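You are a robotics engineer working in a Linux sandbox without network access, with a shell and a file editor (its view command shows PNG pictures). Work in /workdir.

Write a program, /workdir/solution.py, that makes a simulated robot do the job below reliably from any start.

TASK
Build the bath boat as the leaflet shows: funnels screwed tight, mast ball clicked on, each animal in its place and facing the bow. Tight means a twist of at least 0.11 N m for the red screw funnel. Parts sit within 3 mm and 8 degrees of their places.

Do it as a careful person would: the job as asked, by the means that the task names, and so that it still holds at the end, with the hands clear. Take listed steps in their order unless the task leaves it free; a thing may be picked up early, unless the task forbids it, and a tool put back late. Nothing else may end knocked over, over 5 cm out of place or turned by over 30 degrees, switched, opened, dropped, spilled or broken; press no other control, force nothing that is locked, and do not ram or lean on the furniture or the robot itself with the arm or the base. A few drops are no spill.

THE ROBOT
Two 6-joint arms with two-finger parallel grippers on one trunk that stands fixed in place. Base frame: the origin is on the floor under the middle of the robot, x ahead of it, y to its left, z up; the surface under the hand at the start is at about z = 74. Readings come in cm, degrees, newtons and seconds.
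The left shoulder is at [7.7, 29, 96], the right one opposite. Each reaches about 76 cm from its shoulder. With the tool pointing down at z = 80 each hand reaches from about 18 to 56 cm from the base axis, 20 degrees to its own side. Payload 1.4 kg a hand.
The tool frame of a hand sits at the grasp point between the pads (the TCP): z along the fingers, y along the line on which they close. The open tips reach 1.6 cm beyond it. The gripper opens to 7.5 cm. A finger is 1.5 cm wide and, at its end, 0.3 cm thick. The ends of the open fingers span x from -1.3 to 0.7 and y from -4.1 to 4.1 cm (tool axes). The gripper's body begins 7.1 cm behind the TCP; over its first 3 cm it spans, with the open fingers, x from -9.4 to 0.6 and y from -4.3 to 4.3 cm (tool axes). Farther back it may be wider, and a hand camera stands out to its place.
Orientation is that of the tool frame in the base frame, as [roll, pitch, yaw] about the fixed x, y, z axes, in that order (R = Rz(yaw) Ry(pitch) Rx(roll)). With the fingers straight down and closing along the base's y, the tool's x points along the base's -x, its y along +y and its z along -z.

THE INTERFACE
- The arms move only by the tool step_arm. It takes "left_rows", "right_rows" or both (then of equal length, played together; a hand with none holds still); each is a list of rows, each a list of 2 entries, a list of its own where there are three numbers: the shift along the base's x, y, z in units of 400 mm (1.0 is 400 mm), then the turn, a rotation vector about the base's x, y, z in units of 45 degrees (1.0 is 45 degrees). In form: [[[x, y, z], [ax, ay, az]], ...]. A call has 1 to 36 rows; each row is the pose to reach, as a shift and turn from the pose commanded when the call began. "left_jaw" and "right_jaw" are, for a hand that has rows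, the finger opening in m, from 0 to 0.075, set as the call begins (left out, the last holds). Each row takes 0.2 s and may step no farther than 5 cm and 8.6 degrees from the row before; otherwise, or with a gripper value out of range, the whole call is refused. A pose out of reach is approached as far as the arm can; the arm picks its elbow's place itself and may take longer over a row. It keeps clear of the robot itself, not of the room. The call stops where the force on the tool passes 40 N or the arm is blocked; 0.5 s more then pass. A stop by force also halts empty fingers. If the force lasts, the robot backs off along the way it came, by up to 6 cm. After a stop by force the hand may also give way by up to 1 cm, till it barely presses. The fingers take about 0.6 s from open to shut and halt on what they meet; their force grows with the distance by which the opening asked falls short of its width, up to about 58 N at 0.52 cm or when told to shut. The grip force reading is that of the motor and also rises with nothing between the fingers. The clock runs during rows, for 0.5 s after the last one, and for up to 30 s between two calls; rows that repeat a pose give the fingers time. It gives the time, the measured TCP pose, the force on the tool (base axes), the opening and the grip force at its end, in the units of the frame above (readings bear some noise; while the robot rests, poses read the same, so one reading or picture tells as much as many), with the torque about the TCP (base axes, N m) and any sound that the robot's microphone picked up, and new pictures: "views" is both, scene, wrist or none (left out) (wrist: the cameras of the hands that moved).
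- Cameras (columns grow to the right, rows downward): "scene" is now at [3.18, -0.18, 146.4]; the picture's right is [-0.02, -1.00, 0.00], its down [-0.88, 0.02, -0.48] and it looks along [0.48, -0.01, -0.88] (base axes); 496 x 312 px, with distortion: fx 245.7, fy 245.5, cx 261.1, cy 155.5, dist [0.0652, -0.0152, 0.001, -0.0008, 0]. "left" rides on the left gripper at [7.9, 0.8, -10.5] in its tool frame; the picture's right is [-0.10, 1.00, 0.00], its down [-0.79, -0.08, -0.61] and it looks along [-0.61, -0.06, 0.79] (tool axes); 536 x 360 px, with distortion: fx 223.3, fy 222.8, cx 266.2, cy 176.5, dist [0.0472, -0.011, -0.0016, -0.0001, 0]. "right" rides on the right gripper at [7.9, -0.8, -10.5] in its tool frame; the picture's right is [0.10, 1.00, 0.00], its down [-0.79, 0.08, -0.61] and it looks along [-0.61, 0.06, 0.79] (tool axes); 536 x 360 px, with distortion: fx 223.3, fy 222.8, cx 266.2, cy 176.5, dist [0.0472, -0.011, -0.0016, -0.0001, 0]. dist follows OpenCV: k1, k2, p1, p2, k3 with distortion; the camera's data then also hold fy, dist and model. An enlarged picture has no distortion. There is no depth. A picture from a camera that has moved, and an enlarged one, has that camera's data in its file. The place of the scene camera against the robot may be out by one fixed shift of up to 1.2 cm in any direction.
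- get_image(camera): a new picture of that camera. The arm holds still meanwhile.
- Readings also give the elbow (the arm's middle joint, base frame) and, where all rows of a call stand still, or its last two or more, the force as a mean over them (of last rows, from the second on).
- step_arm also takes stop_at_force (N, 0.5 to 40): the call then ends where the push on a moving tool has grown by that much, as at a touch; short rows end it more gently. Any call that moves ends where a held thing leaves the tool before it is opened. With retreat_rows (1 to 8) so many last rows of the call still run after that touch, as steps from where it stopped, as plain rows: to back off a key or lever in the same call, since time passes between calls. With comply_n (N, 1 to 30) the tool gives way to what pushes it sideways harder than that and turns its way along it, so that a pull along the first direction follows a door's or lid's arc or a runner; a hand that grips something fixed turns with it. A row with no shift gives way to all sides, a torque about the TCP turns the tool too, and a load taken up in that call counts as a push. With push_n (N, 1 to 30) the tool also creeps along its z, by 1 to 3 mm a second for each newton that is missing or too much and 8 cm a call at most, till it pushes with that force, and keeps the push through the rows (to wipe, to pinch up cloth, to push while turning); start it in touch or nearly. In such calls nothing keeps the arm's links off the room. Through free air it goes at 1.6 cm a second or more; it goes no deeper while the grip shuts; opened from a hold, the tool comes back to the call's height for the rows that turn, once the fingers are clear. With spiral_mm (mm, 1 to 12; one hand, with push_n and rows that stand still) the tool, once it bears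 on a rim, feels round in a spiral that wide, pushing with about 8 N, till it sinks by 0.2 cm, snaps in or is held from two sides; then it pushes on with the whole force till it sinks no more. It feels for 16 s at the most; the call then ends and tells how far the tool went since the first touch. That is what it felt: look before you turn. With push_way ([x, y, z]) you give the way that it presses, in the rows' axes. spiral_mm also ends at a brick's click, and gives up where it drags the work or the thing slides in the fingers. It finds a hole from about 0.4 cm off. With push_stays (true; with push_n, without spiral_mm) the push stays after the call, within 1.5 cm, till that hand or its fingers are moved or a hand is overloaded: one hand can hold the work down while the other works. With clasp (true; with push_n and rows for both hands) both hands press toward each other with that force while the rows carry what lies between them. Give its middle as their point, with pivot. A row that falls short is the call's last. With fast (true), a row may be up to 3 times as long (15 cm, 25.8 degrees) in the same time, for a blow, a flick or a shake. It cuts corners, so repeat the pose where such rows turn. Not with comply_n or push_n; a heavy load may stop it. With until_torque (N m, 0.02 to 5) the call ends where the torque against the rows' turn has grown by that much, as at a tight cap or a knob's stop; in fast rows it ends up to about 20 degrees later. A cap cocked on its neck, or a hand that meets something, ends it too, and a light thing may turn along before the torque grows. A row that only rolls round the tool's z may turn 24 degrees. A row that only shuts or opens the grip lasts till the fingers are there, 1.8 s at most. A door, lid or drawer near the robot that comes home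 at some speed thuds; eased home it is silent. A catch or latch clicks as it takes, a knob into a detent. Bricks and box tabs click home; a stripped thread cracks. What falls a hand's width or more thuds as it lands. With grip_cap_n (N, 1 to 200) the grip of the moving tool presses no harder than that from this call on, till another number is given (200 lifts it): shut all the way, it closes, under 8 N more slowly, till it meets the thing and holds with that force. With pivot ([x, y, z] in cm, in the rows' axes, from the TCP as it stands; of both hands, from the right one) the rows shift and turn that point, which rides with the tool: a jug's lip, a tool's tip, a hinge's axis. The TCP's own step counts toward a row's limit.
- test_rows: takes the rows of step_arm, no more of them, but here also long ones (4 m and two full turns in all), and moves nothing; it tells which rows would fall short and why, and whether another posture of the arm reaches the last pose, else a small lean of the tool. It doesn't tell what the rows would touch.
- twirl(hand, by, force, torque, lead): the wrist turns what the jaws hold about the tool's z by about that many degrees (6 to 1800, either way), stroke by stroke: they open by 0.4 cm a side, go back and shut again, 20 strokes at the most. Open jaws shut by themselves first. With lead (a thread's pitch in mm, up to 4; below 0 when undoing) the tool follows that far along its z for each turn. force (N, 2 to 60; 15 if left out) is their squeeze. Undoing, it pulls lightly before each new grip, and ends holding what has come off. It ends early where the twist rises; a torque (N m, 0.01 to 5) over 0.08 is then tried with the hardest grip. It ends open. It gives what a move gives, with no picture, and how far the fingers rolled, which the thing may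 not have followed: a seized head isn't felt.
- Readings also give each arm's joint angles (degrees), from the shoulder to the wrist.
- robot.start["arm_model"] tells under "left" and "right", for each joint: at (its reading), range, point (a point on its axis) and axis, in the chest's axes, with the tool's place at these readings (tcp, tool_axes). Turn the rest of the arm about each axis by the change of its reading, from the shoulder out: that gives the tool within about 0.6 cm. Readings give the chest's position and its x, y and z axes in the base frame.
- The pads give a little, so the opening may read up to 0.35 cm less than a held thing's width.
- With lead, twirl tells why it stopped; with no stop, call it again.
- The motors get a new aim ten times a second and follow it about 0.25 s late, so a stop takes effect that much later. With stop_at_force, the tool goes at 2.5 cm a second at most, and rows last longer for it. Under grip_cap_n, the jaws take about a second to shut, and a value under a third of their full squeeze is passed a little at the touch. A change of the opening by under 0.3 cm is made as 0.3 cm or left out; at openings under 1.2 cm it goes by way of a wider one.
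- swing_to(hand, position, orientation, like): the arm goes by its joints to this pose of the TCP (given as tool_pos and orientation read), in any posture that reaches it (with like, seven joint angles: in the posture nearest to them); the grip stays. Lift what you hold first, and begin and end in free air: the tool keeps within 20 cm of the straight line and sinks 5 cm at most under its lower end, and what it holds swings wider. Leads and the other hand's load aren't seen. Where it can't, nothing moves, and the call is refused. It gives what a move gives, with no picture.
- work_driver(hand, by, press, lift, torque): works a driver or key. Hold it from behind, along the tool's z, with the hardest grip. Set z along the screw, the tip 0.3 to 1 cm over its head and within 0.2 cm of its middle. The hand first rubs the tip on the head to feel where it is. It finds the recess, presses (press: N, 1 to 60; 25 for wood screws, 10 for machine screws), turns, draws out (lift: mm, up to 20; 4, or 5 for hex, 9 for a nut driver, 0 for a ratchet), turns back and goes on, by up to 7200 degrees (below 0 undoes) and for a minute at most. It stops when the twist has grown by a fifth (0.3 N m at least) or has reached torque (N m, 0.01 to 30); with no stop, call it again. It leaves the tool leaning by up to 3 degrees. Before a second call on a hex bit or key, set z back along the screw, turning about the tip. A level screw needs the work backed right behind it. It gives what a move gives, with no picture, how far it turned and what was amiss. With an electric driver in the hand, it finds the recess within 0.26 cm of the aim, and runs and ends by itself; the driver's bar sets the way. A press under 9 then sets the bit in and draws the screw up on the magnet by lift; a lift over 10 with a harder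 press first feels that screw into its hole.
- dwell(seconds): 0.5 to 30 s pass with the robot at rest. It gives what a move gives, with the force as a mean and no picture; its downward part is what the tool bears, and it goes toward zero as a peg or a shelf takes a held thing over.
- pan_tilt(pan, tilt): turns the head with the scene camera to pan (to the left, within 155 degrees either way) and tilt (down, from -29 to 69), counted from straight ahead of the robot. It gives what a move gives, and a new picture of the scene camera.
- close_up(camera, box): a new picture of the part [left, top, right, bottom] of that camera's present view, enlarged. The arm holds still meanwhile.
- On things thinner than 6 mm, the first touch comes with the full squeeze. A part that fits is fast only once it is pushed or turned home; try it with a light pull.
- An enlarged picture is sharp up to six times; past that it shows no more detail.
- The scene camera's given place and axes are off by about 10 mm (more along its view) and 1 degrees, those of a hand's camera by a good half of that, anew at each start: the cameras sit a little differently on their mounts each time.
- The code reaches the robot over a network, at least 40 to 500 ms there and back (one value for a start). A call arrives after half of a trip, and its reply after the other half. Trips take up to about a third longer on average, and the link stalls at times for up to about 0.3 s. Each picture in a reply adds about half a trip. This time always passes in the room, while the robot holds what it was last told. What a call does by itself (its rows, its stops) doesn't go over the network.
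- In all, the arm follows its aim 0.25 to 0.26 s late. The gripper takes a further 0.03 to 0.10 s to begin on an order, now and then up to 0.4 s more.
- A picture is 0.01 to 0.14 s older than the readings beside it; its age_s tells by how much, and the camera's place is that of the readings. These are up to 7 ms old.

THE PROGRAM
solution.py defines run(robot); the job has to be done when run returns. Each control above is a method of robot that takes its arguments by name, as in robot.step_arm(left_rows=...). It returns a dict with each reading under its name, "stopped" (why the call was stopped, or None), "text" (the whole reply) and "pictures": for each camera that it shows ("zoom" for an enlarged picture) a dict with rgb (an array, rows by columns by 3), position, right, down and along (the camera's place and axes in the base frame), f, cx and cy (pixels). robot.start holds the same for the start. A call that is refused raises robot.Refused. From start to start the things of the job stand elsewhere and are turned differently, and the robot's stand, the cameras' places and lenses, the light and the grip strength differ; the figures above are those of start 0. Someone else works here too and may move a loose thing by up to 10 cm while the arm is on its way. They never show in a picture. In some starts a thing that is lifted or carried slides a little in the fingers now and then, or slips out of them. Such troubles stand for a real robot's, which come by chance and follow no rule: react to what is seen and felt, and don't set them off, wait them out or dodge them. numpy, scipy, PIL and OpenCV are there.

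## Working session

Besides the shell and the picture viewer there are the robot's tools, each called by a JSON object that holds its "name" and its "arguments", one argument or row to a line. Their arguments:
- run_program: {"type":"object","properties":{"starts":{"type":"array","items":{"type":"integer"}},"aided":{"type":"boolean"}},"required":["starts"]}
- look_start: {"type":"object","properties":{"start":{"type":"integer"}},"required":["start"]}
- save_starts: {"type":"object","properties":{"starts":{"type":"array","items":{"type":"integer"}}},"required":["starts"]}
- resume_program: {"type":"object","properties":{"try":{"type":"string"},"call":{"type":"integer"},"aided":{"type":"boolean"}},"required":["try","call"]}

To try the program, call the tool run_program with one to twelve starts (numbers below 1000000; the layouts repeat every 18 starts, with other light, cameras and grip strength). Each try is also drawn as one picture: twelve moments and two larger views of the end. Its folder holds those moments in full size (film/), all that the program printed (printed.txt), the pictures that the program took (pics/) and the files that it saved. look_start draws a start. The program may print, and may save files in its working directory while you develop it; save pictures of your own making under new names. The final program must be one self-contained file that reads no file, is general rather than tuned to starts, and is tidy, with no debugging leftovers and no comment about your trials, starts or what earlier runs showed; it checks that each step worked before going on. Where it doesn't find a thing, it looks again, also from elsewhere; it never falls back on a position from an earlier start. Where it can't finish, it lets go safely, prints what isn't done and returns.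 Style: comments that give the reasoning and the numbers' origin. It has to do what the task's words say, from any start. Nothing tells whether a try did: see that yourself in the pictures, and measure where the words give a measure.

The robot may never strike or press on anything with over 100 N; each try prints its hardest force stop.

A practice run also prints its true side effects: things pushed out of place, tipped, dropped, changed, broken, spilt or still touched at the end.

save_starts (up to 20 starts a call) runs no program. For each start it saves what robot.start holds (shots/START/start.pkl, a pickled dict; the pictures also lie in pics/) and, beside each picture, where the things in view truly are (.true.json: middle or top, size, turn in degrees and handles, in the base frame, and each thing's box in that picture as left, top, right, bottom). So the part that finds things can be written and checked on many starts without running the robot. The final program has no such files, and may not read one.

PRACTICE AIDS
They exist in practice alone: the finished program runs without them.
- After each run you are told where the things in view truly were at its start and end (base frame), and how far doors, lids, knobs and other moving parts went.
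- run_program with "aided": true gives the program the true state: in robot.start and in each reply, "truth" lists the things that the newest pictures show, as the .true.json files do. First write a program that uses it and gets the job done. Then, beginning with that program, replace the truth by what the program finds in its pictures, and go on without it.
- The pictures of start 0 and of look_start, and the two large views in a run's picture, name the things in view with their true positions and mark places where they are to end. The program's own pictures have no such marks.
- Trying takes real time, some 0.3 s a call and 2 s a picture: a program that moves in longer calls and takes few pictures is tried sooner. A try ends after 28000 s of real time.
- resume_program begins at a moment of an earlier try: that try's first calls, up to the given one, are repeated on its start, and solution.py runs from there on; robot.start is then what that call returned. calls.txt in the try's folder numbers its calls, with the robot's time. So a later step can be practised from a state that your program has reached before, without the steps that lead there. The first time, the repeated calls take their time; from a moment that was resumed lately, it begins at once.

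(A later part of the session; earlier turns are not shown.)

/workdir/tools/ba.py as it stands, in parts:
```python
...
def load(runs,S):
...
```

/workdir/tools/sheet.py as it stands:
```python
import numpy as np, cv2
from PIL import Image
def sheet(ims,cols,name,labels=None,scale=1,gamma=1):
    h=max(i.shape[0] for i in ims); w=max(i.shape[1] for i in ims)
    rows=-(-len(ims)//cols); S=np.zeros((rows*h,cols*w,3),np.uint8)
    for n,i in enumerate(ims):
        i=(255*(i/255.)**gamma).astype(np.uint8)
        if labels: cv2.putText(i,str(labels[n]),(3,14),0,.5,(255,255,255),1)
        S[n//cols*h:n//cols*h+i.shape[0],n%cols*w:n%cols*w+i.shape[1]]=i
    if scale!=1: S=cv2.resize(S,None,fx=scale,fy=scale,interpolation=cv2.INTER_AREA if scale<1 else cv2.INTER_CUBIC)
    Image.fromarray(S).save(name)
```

```bash
cd /workdir; cat src/dev_models.py; cat P.json; cat tools/lib.py; cat src/base0.py src/kin0.py
```

```text
P0=dict(
 dth=1.3,dx1=2.9,dx2=7.45,dy2=5.25,dx3=11.3,dy3=3.2,post0=-10.25,post1=-4.85,hole=.58,anx=.05,any=2.8,frame=3.1,sock=1.93,mastx=4.8,mastr=1.46,girx=9.75,
 rail0=-13.9,rail1=2.4,railin=5.3,railout=5.9,
 hH=4.6,hb0=-14.,hby=4.9,hbx1=2.,hbx2=6.,hby2=4.3,hbx3=9.,hby3=2.6,hbx4=11.5,wall=.4,walltip=.55,floor=.4,postr=.5,tipr=.28,tiph=.3,
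 bry0=2.75,bry1=3.95,brz0=1.2,brz1=3.9,slotx=-16.5,slotw=.47,slotz=2.3,cham=.25,chamz=.3,crx=1.5,crl=5.2,crw=2.4,crt=.3,crs=1.4,crz=1.2,
 cabl=8.6,cabw=5.0,cabr=.6,porz=2.2,porx=2.7,porr=.8,porr2=.58,roofr=.8,roofl=9.6,roofw=5.8,
 barl=5.,barw=2.2,barh=1.6,
 whr=2.4,whw=5.,whrim=2.15,whrimin=1.8,whrimt=.3,wht=.3,whz=2.1,axr=.4,whin=.6,
 fr=1.1,ftr=1.13,fz=2.6,fin=.8,ballr=.95,ballz=.85,
 mr=1.4,mz=1.4,mr1=.5,mz1=8.7,mr2=.38,mtr=.15,mtz=12.4,
 buR=1.12,bur=.58,buz=.6,
 pr0=1.,pz0=.5,pr1=.7,pri=.4,pfx=3.8,pfz0=1.2,pfz1=2.95,pfz2=1.4,pft=.18,
 pl=1.8,plz=1.,peg=.85,b0r=.95,b0z=1.,b1r=1.3,b1z=1.4,b2r=1.4,b2z=1.9,b3r=1.38,b3z=2.7,b4r=1.15,b4z=3.3,b5r=.85,b5z=3.7,g4r=1.1,g4z=3.4,g5r=.8,g5z=3.7,g6r=.68,g6z=5.9,
 h0r=.9,h1r=1.2,h1z=.35,h2r=1.36,h2z=.8,h3r=1.4,h3z=1.3,h4r=1.3,h4z=1.85,h5r=1.0,h5z=2.35,h6r=.55,h6z=2.65,h7z=2.75,
 eyx=1.15,eyy=.5,eyz=1.85,eyr=.14,
 fmz=1.25,fmr0=.6,fmr1=.2,fmx=2.2,fnx=2.25,fnz=1.25,fnr=.17,fey=.75,fez=2.2,fer=.42,fey1=.85,fez1=3.4,fex=0.,
 gmz=1.2,gmr0=.62,gmr1=.5,gmx=2.1,gnx=2.05,gnz=1.4,gnr=.15,gey=1.0,gez=2.4,ger=.3,ghy=.4,ghz=3.3,ghr=.2,ghs=.12,
 lmz=1.2,lmr0=.62,lmr1=.52,lmx=1.65,lnx=1.6,lnz=1.4,lnr=.15,ley=.85,lez=2.45,ler=.3,lex=.3,max=-.15,maz=1.85,mar=1.75,mar2=1.5,mat=.5,
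)
def boat_outline(half):
    half=np.array(half,float)
    return np.vstack([half*(1,-1),half[-2::-1]])
FORWARD=about('y',90)
def build(p,which=None):
    class Q: pass
    q=Q(); q.__dict__.update(p); S={}
    top=boat_outline([(-14,6),(q.dx1,6),(q.dx2,q.dy2),(q.dx3,q.dy3),(14,0)])
    def deck():
        s=Shape().prism(top,0,q.dth,'cream')
        for sy in(1,-1): s.prism(rectangle(q.rail1-q.rail0,q.railout-q.railin,(q.rail0+q.rail1)/2,sy*(q.railin+q.railout)/2),q.dth,2.8,'white')
        for x in(q.post0,q.post1): s.mark(circle(q.hole,x),q.dth,'shade','cream')
        s.mark(circle(q.mastr,q.mastx),q.dth,'shade','cream')
        for x,y,c in((q.anx,q.any,'orange'),(q.anx,-q.any,'tan'),(q.girx,0,'yellow')):
            s.mark(rectangle(q.frame,q.frame,x,y),q.dth,c,'cream').mark(rectangle(q.sock,q.sock,x,y),q.dth,'shade',c)
        return s
    def hull():
        bot=boat_outline([(q.hb0,q.hby),(q.hbx1,q.hby),(q.hbx2,q.hby2),(q.hbx3,q.hby3),(q.hbx4,0)])
        w=q.wall; inset=boat_outline([(w,-w),(-.08*w,-w),(-.33*w,-.96*w),(-.65*w,-.8*w),(-q.walltip,0)])
        s=Shape().loft([level(bot,0),level(top,q.hH),level(top+inset,q.hH),level(bot+inset,q.floor)],'blue')
        s.sharp[3*9:4*9]=False
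        for x in(q.post0,q.post1): s.lathe([(q.postr,q.floor-.2),(q.postr,12.3-q.tiph),(q.tipr,12.3)],'blue',pose((x,0,0)),24)
        side=pose(R=about('x',90))
        for y0,y1 in((q.bry0,q.bry1),(-q.bry1,-q.bry0)):
            a,b=q.slotx-q.slotw,q.slotx+q.slotw
            s.prism(np.array([(-18.5,q.brz0),(-14,q.brz0),(-14,q.slotz),(-18.5,q.slotz)]),y0,y1,'blue',side)
            s.prism(np.array([(-18.5,q.slotz),(a,q.slotz),(a,q.brz1-q.chamz),(a-q.cham,q.brz1),(-18.5,q.brz1)]),y0,y1,'blue',side)
            s.prism(np.array([(b,q.slotz),(-14,q.slotz),(-14,q.brz1),(b+q.cham,q.brz1),(b,q.brz1-q.chamz)]),y0,y1,'blue',side)
        for sx in(1,-1):
            s.prism(rectangle(q.crt,q.crw+2*q.crt,q.crx+sx*(q.crl+q.crt)/2),q.floor,q.crz,'blue')
            for sy in(1,-1): s.prism(rectangle(q.crs,q.crt,q.crx+sx*(q.crl-q.crs)/2,sy*(q.crw+q.crt)/2),q.floor,q.crz,'blue')
        return s
    def cabin():
        s=Shape().prism(rectangle(q.cabl,q.cabw,radius=q.cabr),0,4,'white')
        for x in(-2.7,2.7): s.mark(circle(q.hole,x),4,'shade','white')
        for yaw,d,xs in((0,q.cabl/2,[0]),(180,q.cabl/2,[0]),(90,q.cabw/2,[-q.porx,0,q.porx]),(-90,q.cabw/2,[-q.porx,0,q.porx])):
            T=upright(0,0,q.porz,yaw)@pose(R=FORWARD)
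            for x in xs: s.mark(circle(q.porr,0,x,24),d+.04,'yellow','white',T).mark(circle(q.porr2,0,x,24),d+.08,'navy','yellow',T)
        return s
    def roof():
        s=Shape().prism(rectangle(q.roofl,q.roofw,radius=q.roofr),0,1,'green')
        for x in(-2.7,2.7): s.mark(circle(q.hole,x),1,'green','green')
        return s
    def bar(): return Shape().prism(rectangle(q.barl,q.barw,radius=.12),0,q.barh,'steel')
    def wheel():
        T=pose((0,0,q.whz),about('x',90)); s=Shape().lathe([(q.axr-.1,-4.3),(q.axr,-4.2),(q.axr,4.2),(q.axr-.1,4.3)],'white',T,20)
        s.lathe([(q.whin,-q.whw/2),(q.whin,q.whw/2)],'red',T,12)
        for k in range(6): s.prism(rectangle(q.whr-.4,q.wht,q.whr/2+.2),-q.whw/2,q.whw/2,'red',T@upright(0,0,0,60*k))
        for z in(-q.whw/2,q.whw/2-q.whrimt): ring(s,[(q.whrimin,z),(q.whrim,z),(q.whrim,z+q.whrimt),(q.whrimin,z+q.whrimt)],'red',T)
        return s
    def ring(s,profile,paint,T=None,creases=True):
        n0=len(s.triangles); m=len(profile); 
        s.lathe(list(profile)+[profile[0]],paint,T,32,creases)
        keep=np.ones(len(s.triangles),bool); keep[n0+m*32:n0+(m+2)*32]=False
        s.triangles=s.triangles[keep]; s.face_paint=s.face_paint[keep]; return s
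    def funnel(): return Shape().lathe([(q.fr,0),(q.fr,q.fz),(q.ftr,q.fz+.001),(q.ftr,3.6),(q.fin,3.6)],['red','black','black','black'])
    def ball():
        a=np.linspace(np.arccos(min(.99,q.ballz/q.ballr)),np.pi,14)
        return Shape().lathe(np.column_stack([q.ballr*np.sin(a),q.ballz-q.ballr*np.cos(a)]),'red',creases=False)
    def mast(): return Shape().lathe([(q.mr,0),(q.mr,q.mz),(q.mr1,q.mz),(q.mr1,q.mz1),(q.mr2,q.mz1),(q.mr2,q.mtz),(q.mtr,12.7)],'brown')
    def buoy():
        a=np.arange(16)*np.pi/8
        return ring(Shape(),list(np.column_stack([q.buR+q.bur*np.sin(a),.6-q.buz*np.cos(a)])),'stripes',creases=False)
    def pennant():
        s=Shape().lathe([(q.pr0,0),(q.pr0,q.pz0),(q.pr1,q.pz0),(q.pr1,3),(q.pri,3),(q.pri,1)],'yellow')
        return s.prism(np.array([(-q.pfx,q.pfz0),(-.6,q.pfz2),(-.6,q.pfz1),(-q.pfx,q.pfz0+.1)]),-q.pft/2,q.pft/2,'yellow',pose(R=about('x',90)))
    def body(c,neck,h):
        prof=[(q.b0r,q.b0z),(q.b1r,q.b1z),(q.b2r,q.b2z),(q.b3r,q.b3z)]+neck
        s=Shape().prism(rectangle(q.pl,q.pl),0,q.plz,c).lathe(prof,c,creases=False)
        return s.prism(rectangle(q.peg,q.peg),neck[-1][1],h,c)
    short=[(q.b4r,q.b4z),(q.b5r,q.b5z)]
    def head(c,k):
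        g=lambda n:p[k+n]
        s=Shape().lathe([(q.h0r,0),(q.h1r,q.h1z),(q.h2r,q.h2z),(q.h3r,q.h3z),(q.h4r,q.h4z),(q.h5r,q.h5z),(q.h6r,q.h6z),(0,q.h7z)],c,creases=False)
        s.lathe([(g('mr0'),1.15),(g('mr1'),g('mx'))],'white',pose((0,0,g('mz')),FORWARD),20,False).ball((g('nx'),0,g('nz')),g('nr'),'black')
        for sy in(1,-1):
            s.ball((q.eyx,sy*q.eyy,q.eyz),q.eyr,'black')
            if k=='f': s.loft([level(circle(q.fer,q.fex,sy*q.fey,12),q.fez),level(circle(.05,q.fex,sy*q.fey1,12),q.fez1)],c,creases=False)
            if k=='g': s.ball((0,sy*q.gey,q.gez),q.ger,c).ball((0,sy*q.ghy,q.ghz),q.ghr,'brown').prism(circle(q.ghs,0,sy*q.ghy,10),2.5,q.ghz,c)
            if k=='l': s.ball((q.lex,sy*q.ley,q.lez),q.ler,c)
        if k=='l': s.prism(circle(1,n=24)*np.tile([q.mar,q.mar2],12)[:,None],-q.mat/2,q.mat/2,'brown',pose((q.max,0,q.maz),FORWARD))
        return s
    B=dict(deck=deck,hull=hull,cabin=cabin,roof=roof,ballast=bar,wheel=wheel,funnel=funnel,ball=ball,mast=mast,buoy=buoy,pennant=pennant)
    B.update({'fox body':lambda:body('orange',short,4.7),'lion body':lambda:body('tan',short,4.7),'giraffe body':lambda:body('yellow',[(q.g4r,q.g4z),(q.g5r,q.g5z),(q.g6r,q.g6z)],6.9),
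      'fox head':lambda:head('orange','f'),'giraffe head':lambda:head('yellow','g'),'lion head':lambda:head('tan','l')})
    return {k:f() for k,f in B.items() if which is None or k in which}
NAMES={'blue boat hull':'hull','steel ballast bar':'ballast','red paddle wheel':'wheel','cream boat deck':'deck','white boat cabin':'cabin','green cabin roof':'roof','brown boat mast':'mast','striped lifebuoy':'buoy','yellow pennant':'pennant','red screw funnel':'funnel','red mast ball':'ball'}
OFFS={'hull':-2.25,'pennant':-1.4,'fox head':.5,'giraffe head':.4,'lion head':.15}
def true_pose(t):
    n=NAMES.get(t['name'],t['name']); return n,upright(t['centre'][0],t['centre'][1],74,t['yaw'])@pose((-OFFS.get(n,0),0,0))
def draw(pic,outlines,zoom=1,gamma=.7):
    im=(255*(np.clip(pic.rgb,0,255)/255)**gamma).astype(np.uint8)
    if zoom!=1: im=cv2.resize(im,None,fx=zoom,fy=zoom,interpolation=cv2.INTER_CUBIC)
    for o in outlines:
        if o.picture is not pic: continue
        px=pic.project(apply(o.thing.T,o.points)); r=o.residuals()[0]; ok=(abs(r)<2.5*o.tolerance())&(o.weight>.2)
        for (u,v),k in zip((px+.5)*zoom,ok):
            u,v=int(u),int(v); im[max(v-(zoom>1),0):v+1,max(u-(zoom>1),0):u+1]=(0,255,0) if k else (255,0,255)
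    return im
{"dth": 1.4584633415902482, "dx1": 2.9335289362188073, "dx2": 7.486331509420536, "dy2": 5.1945866352702765, "dx3": 11.283962788759641, "dy3": 3.201373666001927, "post0": -10.193769692255794, "post1": -4.7929552112188, "hole": 0.568803824399059, "anx": 0.10463502973464925, "any": 2.8019830931870007, "frame": 3.0730838394354882, "sock": 1.8988151340216184, "mastx": 4.812901314072436, "mastr": 1.4561546752717578, "girx": 9.708584728432177, "rail0": -13.470846017395033, "rail1": 2.480274099015165, "railin": 5.380086804770843, "railout": 5.835411500667635, "hH": 4.49083102106477, "hb0": -13.976239748314264, "hby": 5.040011882082462, "hbx1": 1.7936289171635493, "hbx2": 5.8040452248986085, "hby2": 4.071063078629926, "hbx3": 8.668622805872939, "hby3": 2.3268410712752114, "hbx4": 11.050213444657755, "wall": 0.4530053026697012, "walltip": 0.6198786863305716, "floor": 1.0366171257180854, "postr": 0.48937567755572636, "tipr": 0.2920914656372325, "tiph": 0.33475215682476045, "bry0": 2.6950392978424835, "bry1": 3.8974933208410536, "brz0": 1.648594108953247, "brz1": 4.488479150352211, "slotx": -16.7945669226191, "slotw": 0.4531435493700966, "slotz": 2.775942019077638, "cham": 0.28139437509868487, "chamz": 0.4146546676739472, "crx": 1.5744680661728772, "crl": 5.463338718425947, "crw": 2.6749215597648783, "crt": 0.03713344871889191, "crs": 1.3769316316626645, "crz": 1.040355546642178, "cabl": 8.771872559417814, "cabw": 5.169896818812668, "cabr": 0.5392289476702011, "porz": 2.3274493521640025, "porx": 2.597922403170326, "porr": 0.8638447475560386, "porr2": 0.5804555525242046, "roofr": 0.8310301891886402, "roofl": 9.6, "roofw": 5.8, "barl": 5.0, "barw": 2.2, "barh": 1.6, "whr": 2.3833001618464946, "whw": 5.014708674858293, "whrim": 2.0122403833486913, "whrimin": 1.5934440034972537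, "whrimt": 0.19293204401266234, "wht": 0.2367355590210986, "whz": 2.113325403049338, "axr": 0.3936330316650311, "whin": 0.9135236901264634, "fr": 1.191893800798514, "ftr": 1.2445950990801258, "fz": 2.5775668574634514, "fin": 0.8, "ballr": 1.1530138756091122, "ballz": 0.8637201107321467, "mr": 1.4, "mz": 1.4657172938779508, "mr1": 0.4853230701776143, "mz1": 8.393431820218698, "mr2": 0.3230816990173086, "mtr": 0.05806957521921933, "mtz": 12.466203453012826, "buR": 1.2396848620813383, "bur": 0.6296106158524809, "buz": 0.6248175758614253, "pr0": 1.0, "pz0": 0.5315277487431932, "pr1": 0.7505466579387438, "pri": 0.3614116780396746, "pfx": 3.637274477869238, "pfz0": 2.0234167776836607, "pfz1": 3.030032758127855, "pfz2": 0.7971818413513779, "pft": 0.22000188480456234, "pl": 1.7800184058290032, "plz": 0.9021961153070497, "peg": 0.799320929393573, "b0r": 1.1735928732254537, "b0z": 0.8948672994219384, "b1r": 1.4023716850977546, "b1z": 1.2815549793626595, "b2r": 1.4, "b2z": 1.8934046977154042, "b3r": 1.4017870580637726, "b3z": 2.805429979656247, "b4r": 1.1284880363850092, "b4z": 3.2854397685698795, "b5r": 0.9107249988611025, "b5z": 3.6813910485872703, "g4r": 1.073369074252023, "g4z": 3.3808675435541575, "g5r": 0.8952516733488418, "g5z": 3.722558098854922, "g6r": 0.7478951085929825, "g6z": 5.900090490226116, "h0r": 0.9610240504532578, "h1r": 1.2694631689186855, "h1z": 0.33491592671396764, "h2r": 1.350498433441857, "h2z": 0.49466238640775184, "h3r": 1.4, "h3z": 1.1918216238889616, "h4r": 1.2930841308168661, "h4z": 1.8470830240295606, "h5r": 0.9259773013694328, "h5z": 2.3027095082569007, "h6r": 0.7573663311398312, "h6z": 2.4910493564479337, "h7z": 2.75, "eyx": 1.1276103101927502, "eyy": 0.5759631979952828, "eyz": 1.81578609338162, "eyr": 0.15009132089483887, "fmz": 0.966006823916862,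 "fmr0": 0.6886136303344969, "fmr1": 0.25191214724933625, "fmx": 2.250666719552453, "fnx": 2.4080422281409635, "fnz": 1.0612185226347182, "fnr": 0.1956979578389028, "fey": 0.7534290921520168, "fez": 2.1422367301654965, "fer": 0.4272359182322496, "fey1": 0.7463343233642094, "fez1": 3.3637597556655257, "fex": 0.00047721317707929707, "gmz": 0.9697852422383515, "gmr0": 0.6847133617506751, "gmr1": 0.4996542294020372, "gmx": 2.1955716445919524, "gnx": 2.181081416130391, "gnz": 1.068889869345524, "gnr": 0.21213850341790721, "gey": 1.1227341894613607, "gez": 2.118128024472161, "ger": 0.39450573820521667, "ghy": 0.41889168777226027, "ghz": 3.249007631832557, "ghr": 0.23776904077677283, "ghs": 0.1308481831835272, "lmz": 1.0189456324838384, "lmr0": 0.6799505152514572, "lmr1": 0.49873424284678464, "lmx": 1.6765716830577975, "lnx": 1.8408302317164729, "lnz": 1.400238228628761, "lnr": 0.21377349470382973, "ley": 0.6643149054825793, "lez": 2.307632431786539, "ler": 0.3415301465813663, "lex": 0.39727624831076536, "max": -0.33934216414161433, "maz": 1.7539193785092035, "mar": 1.7164850595199972, "mar2": 1.570555215990684, "mat": 0.5908358420504466}import sys,pickle,json,time,glob,os
os.environ.setdefault('OPENBLAS_NUM_THREADS','1')
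sys.path.insert(0,'/workdir/tools')
from sheet import sheet
for f in ['10_geom','20_mesh','40_vision','dev_models']: exec(compile(open(f'/workdir/src/{f}.py').read(),f,'exec'))
np.set_printoptions(precision=2,suppress=True,linewidth=170)
from scipy.spatial.transform import Rotation as Rot
def read(r,s): return pose(r[s+'_tool_pos'],Rot.from_euler('xyz',r[s+'_orientation'],degrees=True).as_matrix())
def truth(n):
    th={}
    for c in ['scene','left','right']:
        for t in json.load(open(f'/workdir/shots/{n}/pics/000_{c}.true.json'))['things']: th[(t['name'],tuple(t['centre']))]=t
    return list(th.values())
import numpy as np, cv2, time, pickle
from scipy.spatial.transform import Rotation as Rot
from PIL import Image
def rotvec(v): return cv2.Rodrigues(np.asarray(v,float))[0]
def logrot(R): return Rot.from_matrix(R).as_rotvec()
def pose(R=np.eye(3),p=(0,0,0)):
    T=np.eye(4);T[:3,:3]=R;T[:3,3]=p;return T
def Rz(d): return rotvec([0,0,np.radians(d)])
def Ry(d): return rotvec([0,np.radians(d),0])
def Rx(d): return rotvec([np.radians(d),0,0])
DOWN=np.diag([-1.,1,-1])
def hand(p,yaw=0,tilt=0): return pose(Rz(yaw)@Ry(-tilt)@DOWN,p)
def read(r,s): return pose(Rot.from_euler('xyz',r[s+'_orientation'],degrees=True).as_matrix(),r[s+'_tool_pos'])
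class Rig:
    def __init__(s,robot):
        s.robot=robot; s.r=robot.start; s.cmd={k:read(s.r,k) for k in('left','right')}; s.log=[]; s.shots=[]
    def T(s,k): return read(s.r,k)
    def path(s,k,Ts,**kw):
        C=s.cmd[k]
        rows=[[list((T[:3,3]-C[:3,3])/40),list(np.degrees(logrot(T[:3,:3]@C[:3,:3].T))/45)] for T in Ts]
        s.r=s.robot.step_arm(**{k+'_rows':rows},**kw); s.cmd[k]=Ts[-1].copy()
        s.log.append((k,[T.copy() for T in Ts],{a:b for a,b in s.r.items() if a not in('pictures','truth')}))
        if s.r['stopped']: print('STOP',s.r['stopped'])
        return s.r
    def go(s,k,T,step=4,hold=0,**kw):
        C=s.cmd[k]; d=T[:3,3]-C[:3,3]; w=logrot(T[:3,:3]@C[:3,:3].T)
        n=int(max(1,np.ceil(np.linalg.norm(d)/step),np.ceil(np.degrees(np.linalg.norm(w))/8)))
        return s.path(k,[pose(rotvec(w*(i+1)/n)@C[:3,:3],C[:3,3]+d*(i+1)/n) for i in range(n)]+[T]*hold,**kw)
    def shot(s,cam,box=None,tag=''):
        r=s.robot.get_image(camera=cam) if box is None else s.robot.close_up(camera=cam,box=[float(b) for b in box])
        p=dict(r['pictures']['zoom' if box is not None else cam]); p.update(cam=cam,tag=tag,r={a:b for a,b in s.r.items() if a not in('pictures','truth')})
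        s.shots.append(p); return p
    def save(s): pickle.dump((s.log,s.shots,{a:b for a,b in s.robot.start.items()}),open('data.pkl','wb'))
def aim(eye,at,side):
    """hand pose whose camera is at eye and looks at 'at'"""
    a=np.array(at,float)-eye; a/=np.linalg.norm(a)
    yaw=np.degrees(np.arctan2(a[1],a[0])); el=np.degrees(np.arccos(-a[2]))
    T=hand((0,0,0),yaw,el-37.5+15); T[:3,3]=eye-T[:3,:3]@[7.9,0,-10.5]; return T
class Chain:
    def __init__(s,m,chest):
        k=[i for i,(a,b) in enumerate(m['range']) if b>a]
        s.k=k; s.at=np.radians(np.array(m['at'])[k]); s.lim=np.radians(np.array(m['range'])[k])
        s.pt=np.array(m['point'])[k]+chest; s.ax=np.array(m['axis'])[k]; s.ax/=np.linalg.norm(s.ax,axis=1)[:,None]
        u,_,v=np.linalg.svd(np.array(m['tool_axes']).T); s.T0=pose(u@v,np.array(m['tcp'])+chest)
    def fk(s,q,jac=False):
        R=np.eye(3);t=np.zeros(3);A=np.zeros((6,3));P=np.zeros((6,3))
        for i in range(6):
            A[i]=R@s.ax[i];P[i]=R@s.pt[i]+t
            Ri=rotvec(s.ax[i]*(q[i]-s.at[i])); t=t+R@(s.pt[i]-Ri@s.pt[i]); R=R@Ri
        T=pose(R,t)@s.T0
        if not jac: return T
        return T,np.vstack([np.cross(A,T[:3,3]-P).T,A.T])
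    def ik(s,T,q):
        q=np.array(q,float)
        for i in range(30):
            F,J=s.fk(q,True); e=np.r_[T[:3,3]-F[:3,3],cv2.Rodrigues(T[:3,:3]@F[:3,:3].T)[0].ravel()]
            if abs(e).max()<1e-5: break
            d=np.linalg.solve(J,e); q+=d*min(1,.4/abs(d).max())
        return q
```

View /workdir/start0/pics/000_scene.png

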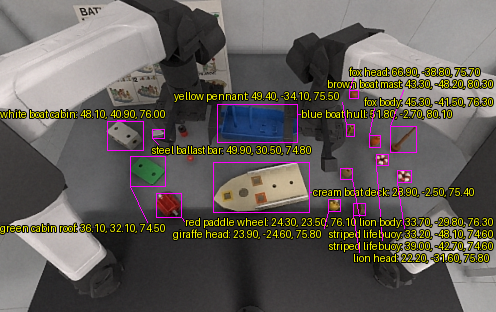

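```bash
cd /workdir; cat tools/ba.py; cat tools/sheet.py; cat solution.py | head -120; ls pics
```

```text
from lib import *
def load(runs,S):
    V=[]
    for run,n in runs:
        log,shots,st=pickle.load(open(f'runs/{run}/data.pkl','rb'))
        bal={c:colour_balance(st['pictures'][c]['rgb']) for c in st['pictures']}
        things=[Frame(T,doubt=spread((.04,.04,0),(0,0,.4)),shape=S[k],name=k) for k,T in map(true_pose,truth(n))]
        extra={0:[('funnel',49.9,22.7),],2:[('wheel',54.2,29.1,-40),('funnel',46.2,25.1),('ball',58.8,16.4)]}.get(n,[])
        things+=[Frame(upright(e[1],e[2],74,e[3] if len(e)>3 else 0),doubt=spread((.04,.04,0),(0,0,.4)),shape=S[e[0]],name=e[0]) for e in extra]
        cams={}
        for i,s in enumerate(shots):
            if s['tag'] in('leaf','own') or s['tag'].startswith('grip'): continue
            C=camera_pose(s); key=(s['cam'],)+tuple(np.round(C[:3,3],1)); new=key not in cams
            if new: cams[key]=Frame(C,doubt=spread(.6,2))
            V.append(dict(run=run,i=i,tag=s['tag'],cam=s['cam'],pic=Picture(s,cams[key],bal[s['cam']]),things=things,C=C,r=s['r'],new=new))
    return V
def inview(v,S):
    pic=v['pic']; out=[]
    for t in v['things']:
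        X=apply(inverse(pic.frame.T)@t.T,t.shape.vertices[::3]); p=pic.pixels(X)
        ok=(X[:,2]>3)&(p>0).all(1)&(p<pic.size).all(1)
        if v['cam']!='scene': ok&=X[:,1]/X[:,2]<(.02 if t.name not in('deck','hull') else .3)
        res=length(t.T[:3,3]-pic.frame.T[:3,3])/pic.f
        if ok.mean()>(.15 if t.name in('deck','hull') else .7) and res<(.2 if t.name in('deck','hull') else .075): out.append(t)
    return out
def coarse(V,S):
    for v in V:
        pic=v['pic']; th=inview(v,S); cam=pic.frame
        if not th: v['ok']=False; continue
        if v['new'] or not getattr(cam,'done',0):
            big=[t for t in v['things'] if t.name in('deck','hull') and t in th]
            t=big[0] if big else min(th,key=lambda t:length(pic.project(t.T[:3,3])-pic.size/2))
            res=seek(pic,t,v['things'],3.,grain=.25 if big else .1)
            if not res: v['ok']=False; continue
            a=unit(res[0][1][:3,3]-cam.T[:3,3]); b=unit(t.T[:3,3]-cam.T[:3,3]); cam.local=nudged(cam.local,np.r_[0,0,0,np.cross(a,b)]); cam.done=1
        th=inview(v,S); keep=[t.doubt for t in th]
        if not th: v['ok']=False; continue
        for t in th: t.doubt=None
        F=Fit([pic],th,v['things'],(12,6,3) if v['new'] else (8,4))
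        for t,d in zip(th,keep): t.doubt=d
        v['use']=[t for t in th if F.support(t)[0]>.3]; v['ok']=bool(v['use'])
def adjust(V,P,fixed,reaches,sd=.15):
    V=[v for v in V if v['ok']]
    frames=list(dict.fromkeys([v['pic'].frame for v in V]+[t for v in V for t in v['use']])); ix={f:6*i for i,f in enumerate(frames)}
    for v in V:
        if not hasattr(v['pic'].frame,'prior'): v['pic'].frame.prior=v['C']
    for f in frames:
        if not hasattr(f,'prior'): f.prior=f.local.copy()
    keys=[k for k in P if k not in fixed]; n0=6*len(frames); N=n0+len(keys)
    for reach in reaches:
        S=build(P); D={k:[] for k in S}
        for j,k in enumerate(keys):
            Q=dict(P); Q[k]+=1e-3
            for name,s in build(Q,DEP.get(k)).items():
                d=(s.vertices-S[name].vertices)/1e-3
                if abs(d).max()>1e-6: D[name].append((n0+j,d))
            DEP[k]=[name for name in S if D[name] and D[name][-1][0]==n0+j]
        for v in V:
            for t in v['things']: t.shape=S[t.name]
        H=np.zeros((N,N)); g=np.zeros(N)
        for f in frames:
            b=slice(ix[f],ix[f]+6); H[b,b]=np.linalg.inv(f.doubt); g[b]=H[b,b]@difference(f.prior,f.local)
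        for j,k in enumerate(keys): H[n0+j,n0+j]=1/sd**2; g[n0+j]=(P0[k]-P[k])/sd**2
        F=Fit.__new__(Fit)
        for v in V:
            v['out']=[]
            for t in v['use']:
                o=Outline(v['pic'],t,v['things'],400)
                if len(o.points)<5: continue
                o.search(max(2,int(reach*min(1,v['pic'].f/700+.2)))); v['out'].append(o); F.free=[v['pic'].frame,t]
                J,r,w=F.equations(o,reach*.5); slope=o.residuals()[2]@t.T[:3,:3]; e=t.shape.edges[o.edge]; sh=o.share[:,None]
                cols=list(range(ix[F.free[0]],ix[F.free[0]]+6))+list(range(ix[t],ix[t]+6))+[c for c,d in D[t.name]]
                J=np.column_stack([J]+[np.sum((d[e[:,0]]*(1-sh)+d[e[:,1]]*sh)*slope,1) for c,d in D[t.name]])
                H[np.ix_(cols,cols)]+=J.T@(J*w[:,None]); g[cols]+=J.T@(r*w)
        d=np.linalg.solve(H,g)*(1.5 if reach>3 else 1.2)
        for f in frames: f.local=nudged(f.local,d[ix[f]:ix[f]+6])
        for j,k in enumerate(keys): P[k]+=d[n0+j]
    return dict(zip(keys,np.sqrt(np.diag(np.linalg.inv(H)))[n0:]))
DEP={}
def show(V,name,n=6,crop=150):
    L=[]
    for v in V:
        for o in v.get('out',[]):
            if o.thing.name==name: L.append((len(o.points)*v['pic'].f/length(o.thing.T[:3,3]-v['pic'].frame.T[:3,3]),v,o))
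    L.sort(key=lambda a:-a[0]); out=[]
    for _,v,o in L[:n]:
        im=draw(v['pic'],[o],2); p=o.found*2; a=np.maximum(p.min(0)-12,0).astype(int); b=(p.max(0)+12).astype(int)
        im=im[a[1]:b[1],a[0]:b[0]]; k=2*crop/max(im.shape[:2]); out.append(cv2.resize(im,None,fx=k,fy=k,interpolation=cv2.INTER_AREA if k<1 else cv2.INTER_CUBIC))
    return out
if __name__=='__main__':
    P=dict(P0)
    if os.path.exists('P.json'): P.update({k:x for k,x in json.load(open('P.json')).items() if k in P and k not in sys.argv})
    fixed=['b2r','h3r','mr','pr0','barl','barw','barh','roofl','roofw']
    for k in fixed: P[k]=P0[k]
    S=build(P); t0=time.time()
    V=load([('005_start0',0),('006_start2',2),('006_start6',6),('006_start14',14)],S); coarse(V,S); print(time.time()-t0,sum(v['ok'] for v in V),len(V))
    sd=adjust(V,P,fixed,[10,10,8,8,6,6,5,4,4,3,3,3,3]); print(time.time()-t0)
    json.dump(P,open('P.json','w'))
    print(' '.join(f'{k}={P[k]:.2f}'+('?' if sd[k]>.025 else '') for k in sd))
    pickle.dump([dict(run=v['run'],tag=v['tag'],cam=v['cam'],C=v['C'],T=v['pic'].frame.T,r=v['r'],use=[t.name for t in v['use']]) for v in V if v['ok']],open('cams.pkl','wb'))
    sheet(sum([show(V,k,4,200) for k in('hull','deck','cabin','wheel')],[]),4,'pics/a.png')
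    sheet(sum([show(V,k,3,135) for k in('fox head','giraffe head','lion head','fox body','giraffe body','pennant','mast','buoy','funnel','ball')],[]),6,'pics/b0.png')
    col={}
    for v in V:
        for o in v.get('out',[]):
            ok=(abs(o.residuals()[0])<2*o.tolerance())&(o.weight>.1)
            if ok.sum()<5: continue
            c=v['pic'].colours((o.found-3*o.normal)[None])[0]
            for p in set(o.inside[ok]): col.setdefault(list(PAINTS)[p],[]).append(np.median(c[ok&(o.inside==p)],0))
    for k,c in col.items(): f=colour_features(np.array(c)); print(k,np.median(c,0).round(),np.median(f,0),f.std(0),PAINT_FEATURES[PAINT[k]])
import numpy as np, cv2
from PIL import Image
def sheet(ims,cols,name,labels=None,scale=1,gamma=1):
    h=max(i.shape[0] for i in ims); w=max(i.shape[1] for i in ims)
    rows=-(-len(ims)//cols); S=np.zeros((rows*h,cols*w,3),np.uint8)
    for n,i in enumerate(ims):
        i=(255*(i/255.)**gamma).astype(np.uint8)
        if labels: cv2.putText(i,str(labels[n]),(3,14),0,.5,(255,255,255),1)
        S[n//cols*h:n//cols*h+i.shape[0],n%cols*w:n%cols*w+i.shape[1]]=i
    if scale!=1: S=cv2.resize(S,None,fx=scale,fy=scale,interpolation=cv2.INTER_AREA if scale<1 else cv2.INTER_CUBIC)
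    Image.fromarray(S).save(name)
import numpy as np, cv2, time, pickle
from scipy.spatial.transform import Rotation as Rot
from PIL import Image
def rotvec(v): return cv2.Rodrigues(np.asarray(v,float))[0]
def logrot(R): return Rot.from_matrix(R).as_rotvec()
def pose(R=np.eye(3),p=(0,0,0)):
    T=np.eye(4);T[:3,:3]=R;T[:3,3]=p;return T
def Rz(d): return rotvec([0,0,np.radians(d)])
def Ry(d): return rotvec([0,np.radians(d),0])
def Rx(d): return rotvec([np.radians(d),0,0])
DOWN=np.diag([-1.,1,-1])
def hand(p,yaw=0,tilt=0): return pose(Rz(yaw)@Ry(-tilt)@DOWN,p)
def read(r,s): return pose(Rot.from_euler('xyz',r[s+'_orientation'],degrees=True).as_matrix(),r[s+'_tool_pos'])
class Rig:
    def __init__(s,robot):
        s.robot=robot; s.r=robot.start; s.cmd={k:read(s.r,k) for k in('left','right')}; s.log=[]; s.shots=[]
    def T(s,k): return read(s.r,k)
    def path(s,k,Ts,**kw):
        C=s.cmd[k]
        rows=[[list((T[:3,3]-C[:3,3])/40),list(np.degrees(logrot(T[:3,:3]@C[:3,:3].T))/45)] for T in Ts]
        s.r=s.robot.step_arm(**{k+'_rows':rows},**kw); s.cmd[k]=Ts[-1].copy()
        s.log.append((k,[T.copy() for T in Ts],{a:b for a,b in s.r.items() if a not in('pictures','truth')}))
        if s.r['stopped']: print('STOP',s.r['stopped'])
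        return s.r
    def go(s,k,T,step=4,hold=0,**kw):
        C=s.cmd[k]; d=T[:3,3]-C[:3,3]; w=logrot(T[:3,:3]@C[:3,:3].T)
        n=int(max(1,np.ceil(np.linalg.norm(d)/step),np.ceil(np.degrees(np.linalg.norm(w))/8)))
        return s.path(k,[pose(rotvec(w*(i+1)/n)@C[:3,:3],C[:3,3]+d*(i+1)/n) for i in range(n)]+[T]*hold,**kw)
    def shot(s,cam,box=None,tag=''):
        r=s.robot.get_image(camera=cam) if box is None else s.robot.close_up(camera=cam,box=[float(b) for b in box])
        p=dict(r['pictures']['zoom' if box is not None else cam]); p.update(cam=cam,tag=tag,r={a:b for a,b in s.r.items() if a not in('pictures','truth')})
        s.shots.append(p); return p
    def save(s): pickle.dump((s.log,s.shots,{a:b for a,b in s.robot.start.items()}),open('data.pkl','wb'))
def aim(eye,at,side):
    """hand pose whose camera is at eye and looks at 'at'"""
    a=np.array(at,float)-eye; a/=np.linalg.norm(a)
    yaw=np.degrees(np.arctan2(a[1],a[0])); el=np.degrees(np.arccos(-a[2]))
    T=hand((0,0,0),yaw,el-37.5+15); T[:3,3]=eye-T[:3,:3]@[7.9,0,-10.5]; return T
class Chain:
    def __init__(s,m,chest):
        k=[i for i,(a,b) in enumerate(m['range']) if b>a]
        s.k=k; s.at=np.radians(np.array(m['at'])[k]); s.lim=np.radians(np.array(m['range'])[k])
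        s.pt=np.array(m['point'])[k]+chest; s.ax=np.array(m['axis'])[k]; s.ax/=np.linalg.norm(s.ax,axis=1)[:,None]
        u,_,v=np.linalg.svd(np.array(m['tool_axes']).T); s.T0=pose(u@v,np.array(m['tcp'])+chest)
    def fk(s,q,jac=False):
        R=np.eye(3);t=np.zeros(3);A=np.zeros((6,3));P=np.zeros((6,3))
        for i in range(6):
            A[i]=R@s.ax[i];P[i]=R@s.pt[i]+t
            Ri=rotvec(s.ax[i]*(q[i]-s.at[i])); t=t+R@(s.pt[i]-Ri@s.pt[i]); R=R@Ri
        T=pose(R,t)@s.T0
        if not jac: return T
        return T,np.vstack([np.cross(A,T[:3,3]-P).T,A.T])
    def ik(s,T,q):
        q=np.array(q,float)
        for i in range(30):
            F,J=s.fk(q,True); e=np.r_[T[:3,3]-F[:3,3],cv2.Rodrigues(T[:3,:3]@F[:3,:3].T)[0].ravel()]
            if abs(e).max()<1e-5: break
            d=np.linalg.solve(J,e); q+=d*min(1,.4/abs(d).max())
        return q
import os,json,sys
def proj(p,X):
    d=np.array(X,float)-p['position']; return np.array([d@p['right']/(d@p['along'])*p['f']+p['cx'],d@p['down']/(d@p['along'])*p['f']+p['cy']])
def run(robot):
    sys.stdout=open('log.txt','w')
    n=int(os.getcwd().split('start')[-1]); th={}
    for c in ['scene','left','right']:
        for t in json.load(open(f'/workdir/shots/{n}/pics/000_{c}.true.json'))['things']: th[(t['name'],tuple(t['centre']))]=t
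    th=list(th.values())
    g=Rig(robot); ch={k:Chain(robot.start['arm_model'][k],np.array([0,0,96.])) for k in('left','right')}
    sg={'left':1,'right':-1}
    def park(k): g.go(k,hand((26,42*sg[k],99),20*sg[k]))
    park('left');park('right')
    def ok(k,T):
        az=np.arctan2(T[1,3]-30*sg[k],T[0,3]-6)
        try: q=ch[k].ik(T,[-az*sg[k],.6,1.3,1.,1.57,0])
        except Exception: return False
        return abs(ch[k].fk(q)-T).max()<.01 and (q>ch[k].lim[:,0]+.06).all() and (q<ch[k].lim[:,1]-.06).all() and q[2]>.45 and np.hypot(T[0,3]-6,T[1,3]-30*sg[k])>16
    def eye(at,az,el,dist):
        a=np.array([np.sin(np.radians(el))*np.cos(np.radians(az)),np.sin(np.radians(el))*np.sin(np.radians(az)),-np.cos(np.radians(el))])
        return aim(np.array(at)-a*dist,at,0)
    def view(k,T,at,zooms,tag):
        U=g.cmd[k].copy(); V=T.copy(); U[2,3]=max(U[2,3],92); V[2,3]=max(V[2,3],92)
        if T[2,3]<92: g.go(k,U); g.go(k,V)
        g.go(k,T,hold=1)
        for z in zooms:
            if z==1: g.shot(k,tag=tag); continue
            c=np.array([268,176-223*np.tan(np.radians(17))]); w=np.array([536,360])/z/2; cc=np.clip(c,w,np.array([536,360])-w)
            g.shot(k,[*(cc-w),*(cc+w)],tag=tag)
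    rng=np.random.default_rng(n)
    r=robot.pan_tilt(pan=0,tilt=55); g.r=r; g.shot('scene',tag='scene')
    for t in th:
        p=g.shots[0]; c=proj(p,t['centre']); w=np.array([496,312])/(6 if t['size'][0]<20 else 3.6)/2
        c=np.clip(c,w,np.array([496,312])-w); g.shot('scene',[*(c-w),*(c+w)],tag=t['name'])
    deck=[t for t in th if 'deck' in t['name']][0]; hull=[t for t in th if 'hull' in t['name']][0]
    for k in('left','right'):
        c=0
        for i in range(400):
            t=deck if c%3 else hull
            at=np.array(t['centre'])+rng.normal(0,2,3)*[1,1,0]; at[2]=76
            T=eye(at,-45*sg[k]+rng.uniform(-100,100),rng.uniform(5,50),rng.uniform(27,36))
            if ok(k,T) and T[2,3]>90 and T[0,3]>20 and T[0,3]<55:
                view(k,T,at,[1],'cal'); c+=1
                if c==14: break
        for t in th:
            if t['size'][0]>20 or t['centre'][1]*sg[k]<0: continue
            az=np.degrees(np.arctan2(t['centre'][1]-30*sg[k],t['centre'][0]-6)); c=0
            for i in range(100):
                T=eye(t['centre'],az+rng.uniform(-60,60),[rng.uniform(15,45),rng.uniform(50,65)][c],28 if 'mast' not in t['name'] else 34)
                if ok(k,T) and T[2,3]>84 and T[0,3]>20 and abs(T[1,3])>10:
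                    view(k,T,t['centre'],[4.5 if max(t['size'])<8 else 3],t['name']); c+=1
                    if c==2: break
        U=g.cmd[k].copy(); U[2,3]=max(U[2,3],94); g.go(k,U)
        park(k)
    if n==2:
        g.go('left',hand((36,6,97),0))
        for yaw,T in [(0,hand((36,-14,101),90,50)),(-90,None),(-135,None),(45,None)]:
            g.go('left',hand((36,6,97),yaw))
            if T is not None: g.go('right',T)
            for j in (0.075,0.0):
                g.go('left',g.cmd['left'],hold=4,left_jaw=j); g.shot('right',tag=f'grip{yaw}'); g.shot('right',[134,90,402,270],tag=f'grip{yaw}')
a.png
b0.png
b1.png
b2.png
lay0.png
lay1.png
```

View /workdir/pics/b0.png

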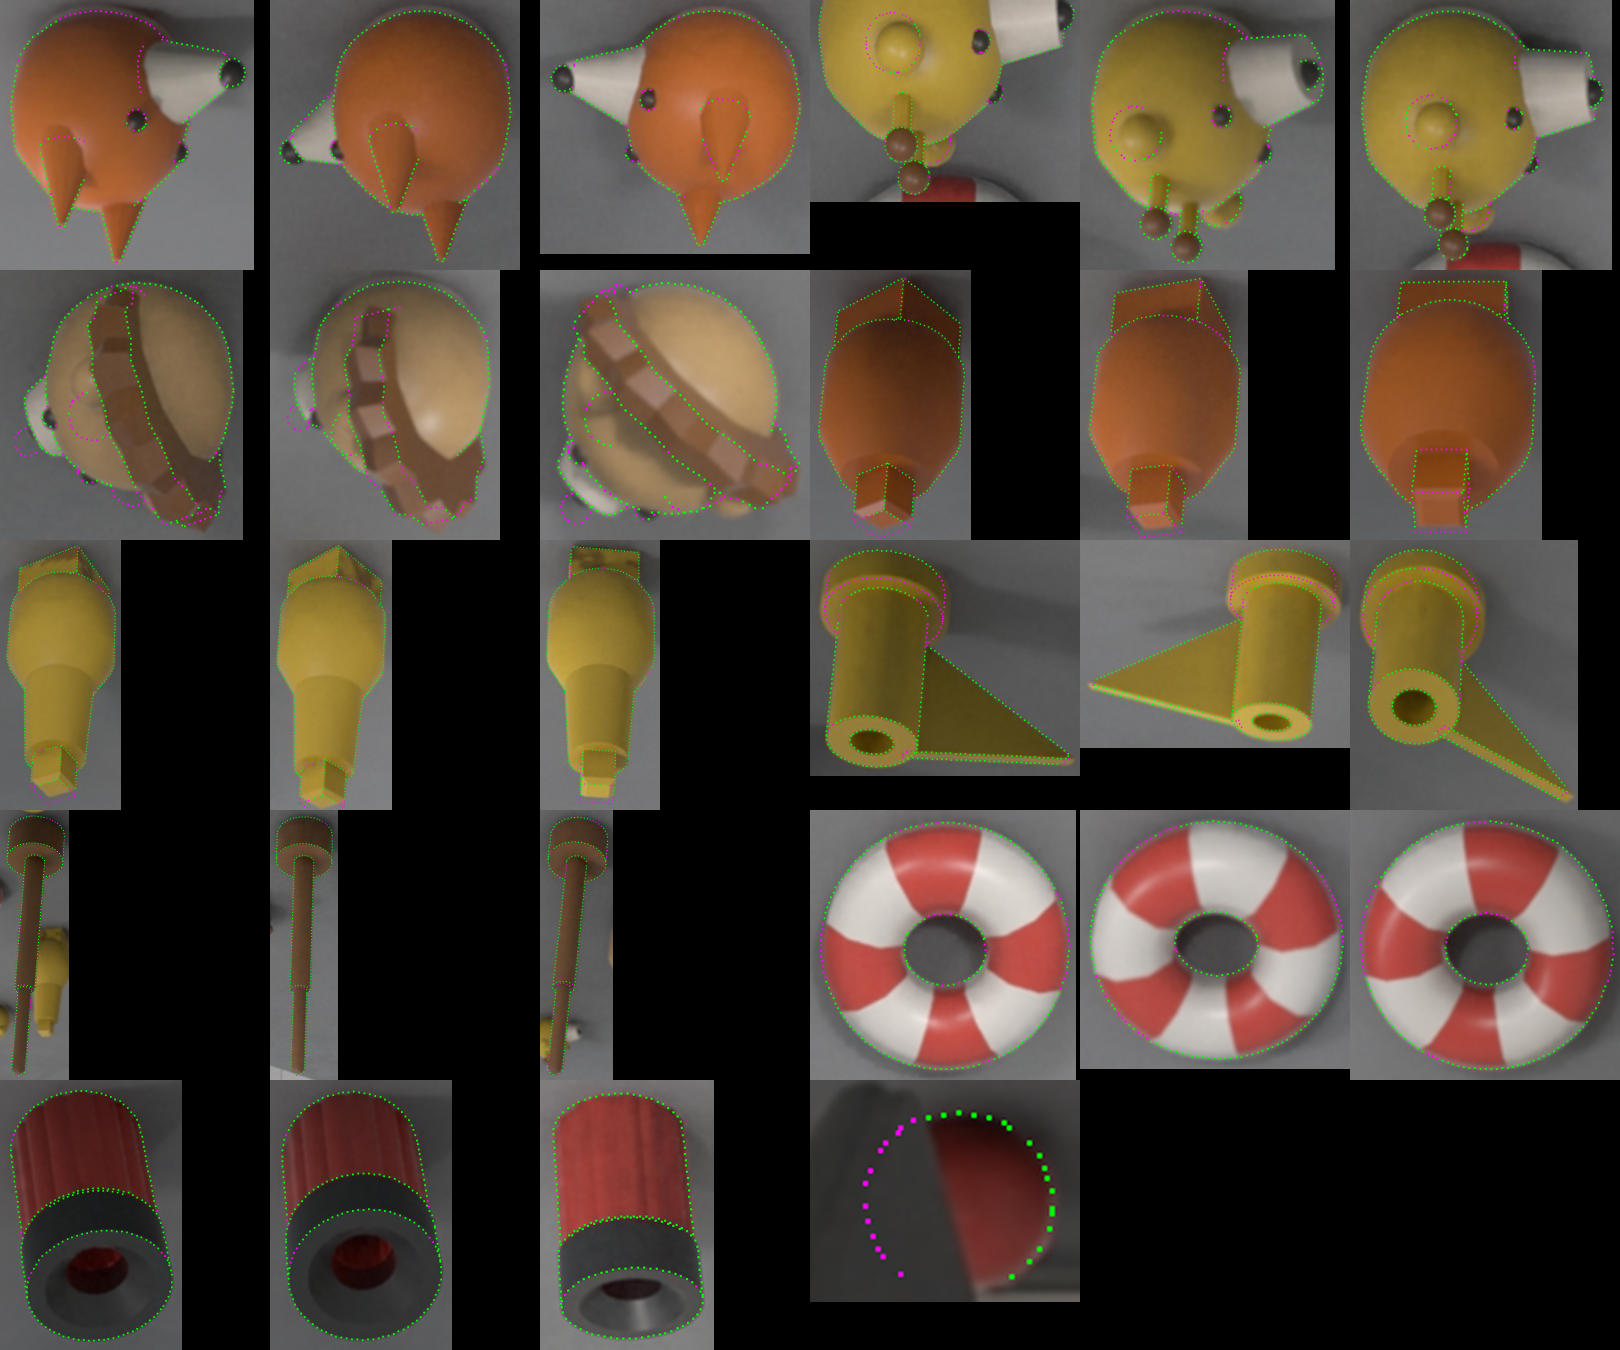

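```bash
cd /workdir; cat > tools/t5.py <<'E'
from lib import *
log,shots,st=pickle.load(open('runs/006_start2/data.pkl','rb'))
own=[s for s in shots if s['tag']=='own']
print([(s['cam'],s['r'][s['cam']+'_grip_width'],s['f']) for s in own])
sheet([s['rgb'] for s in own][:6],3,'pics/a.png',gamma=.55)
g=[s for s in shots if s['tag'].startswith('grip')]
print([(s['tag'],s['f']) for s in g])
sheet([s['rgb'] for s in g if s['f']>300][:6],3,'pics/b1.png',gamma=.55)
E
python tools/t5.py
```

```text
[('left', 0.0, 223.3), ('left', 0.0, 445.6), ('left', 0.99, 223.3), ('left', 0.99, 445.6), ('left', 2.99, 223.3), ('left', 2.99, 445.6), ('left', 4.99, 223.3), ('left', 4.99, 445.6), ('left', 7.5, 223.3), ('left', 7.5, 445.6)]
[('grip0', 223.3), ('grip0', 445.6), ('grip0', 223.3), ('grip0', 445.6), ('grip-90', 223.3), ('grip-90', 445.6), ('grip-90', 223.3), ('grip-90', 445.6), ('grip-135', 223.3), ('grip-135', 445.6), ('grip-135', 223.3), ('grip-135', 445.6), ('grip45', 223.3), ('grip45', 445.6), ('grip45', 223.3), ('grip45', 445.6)]
```

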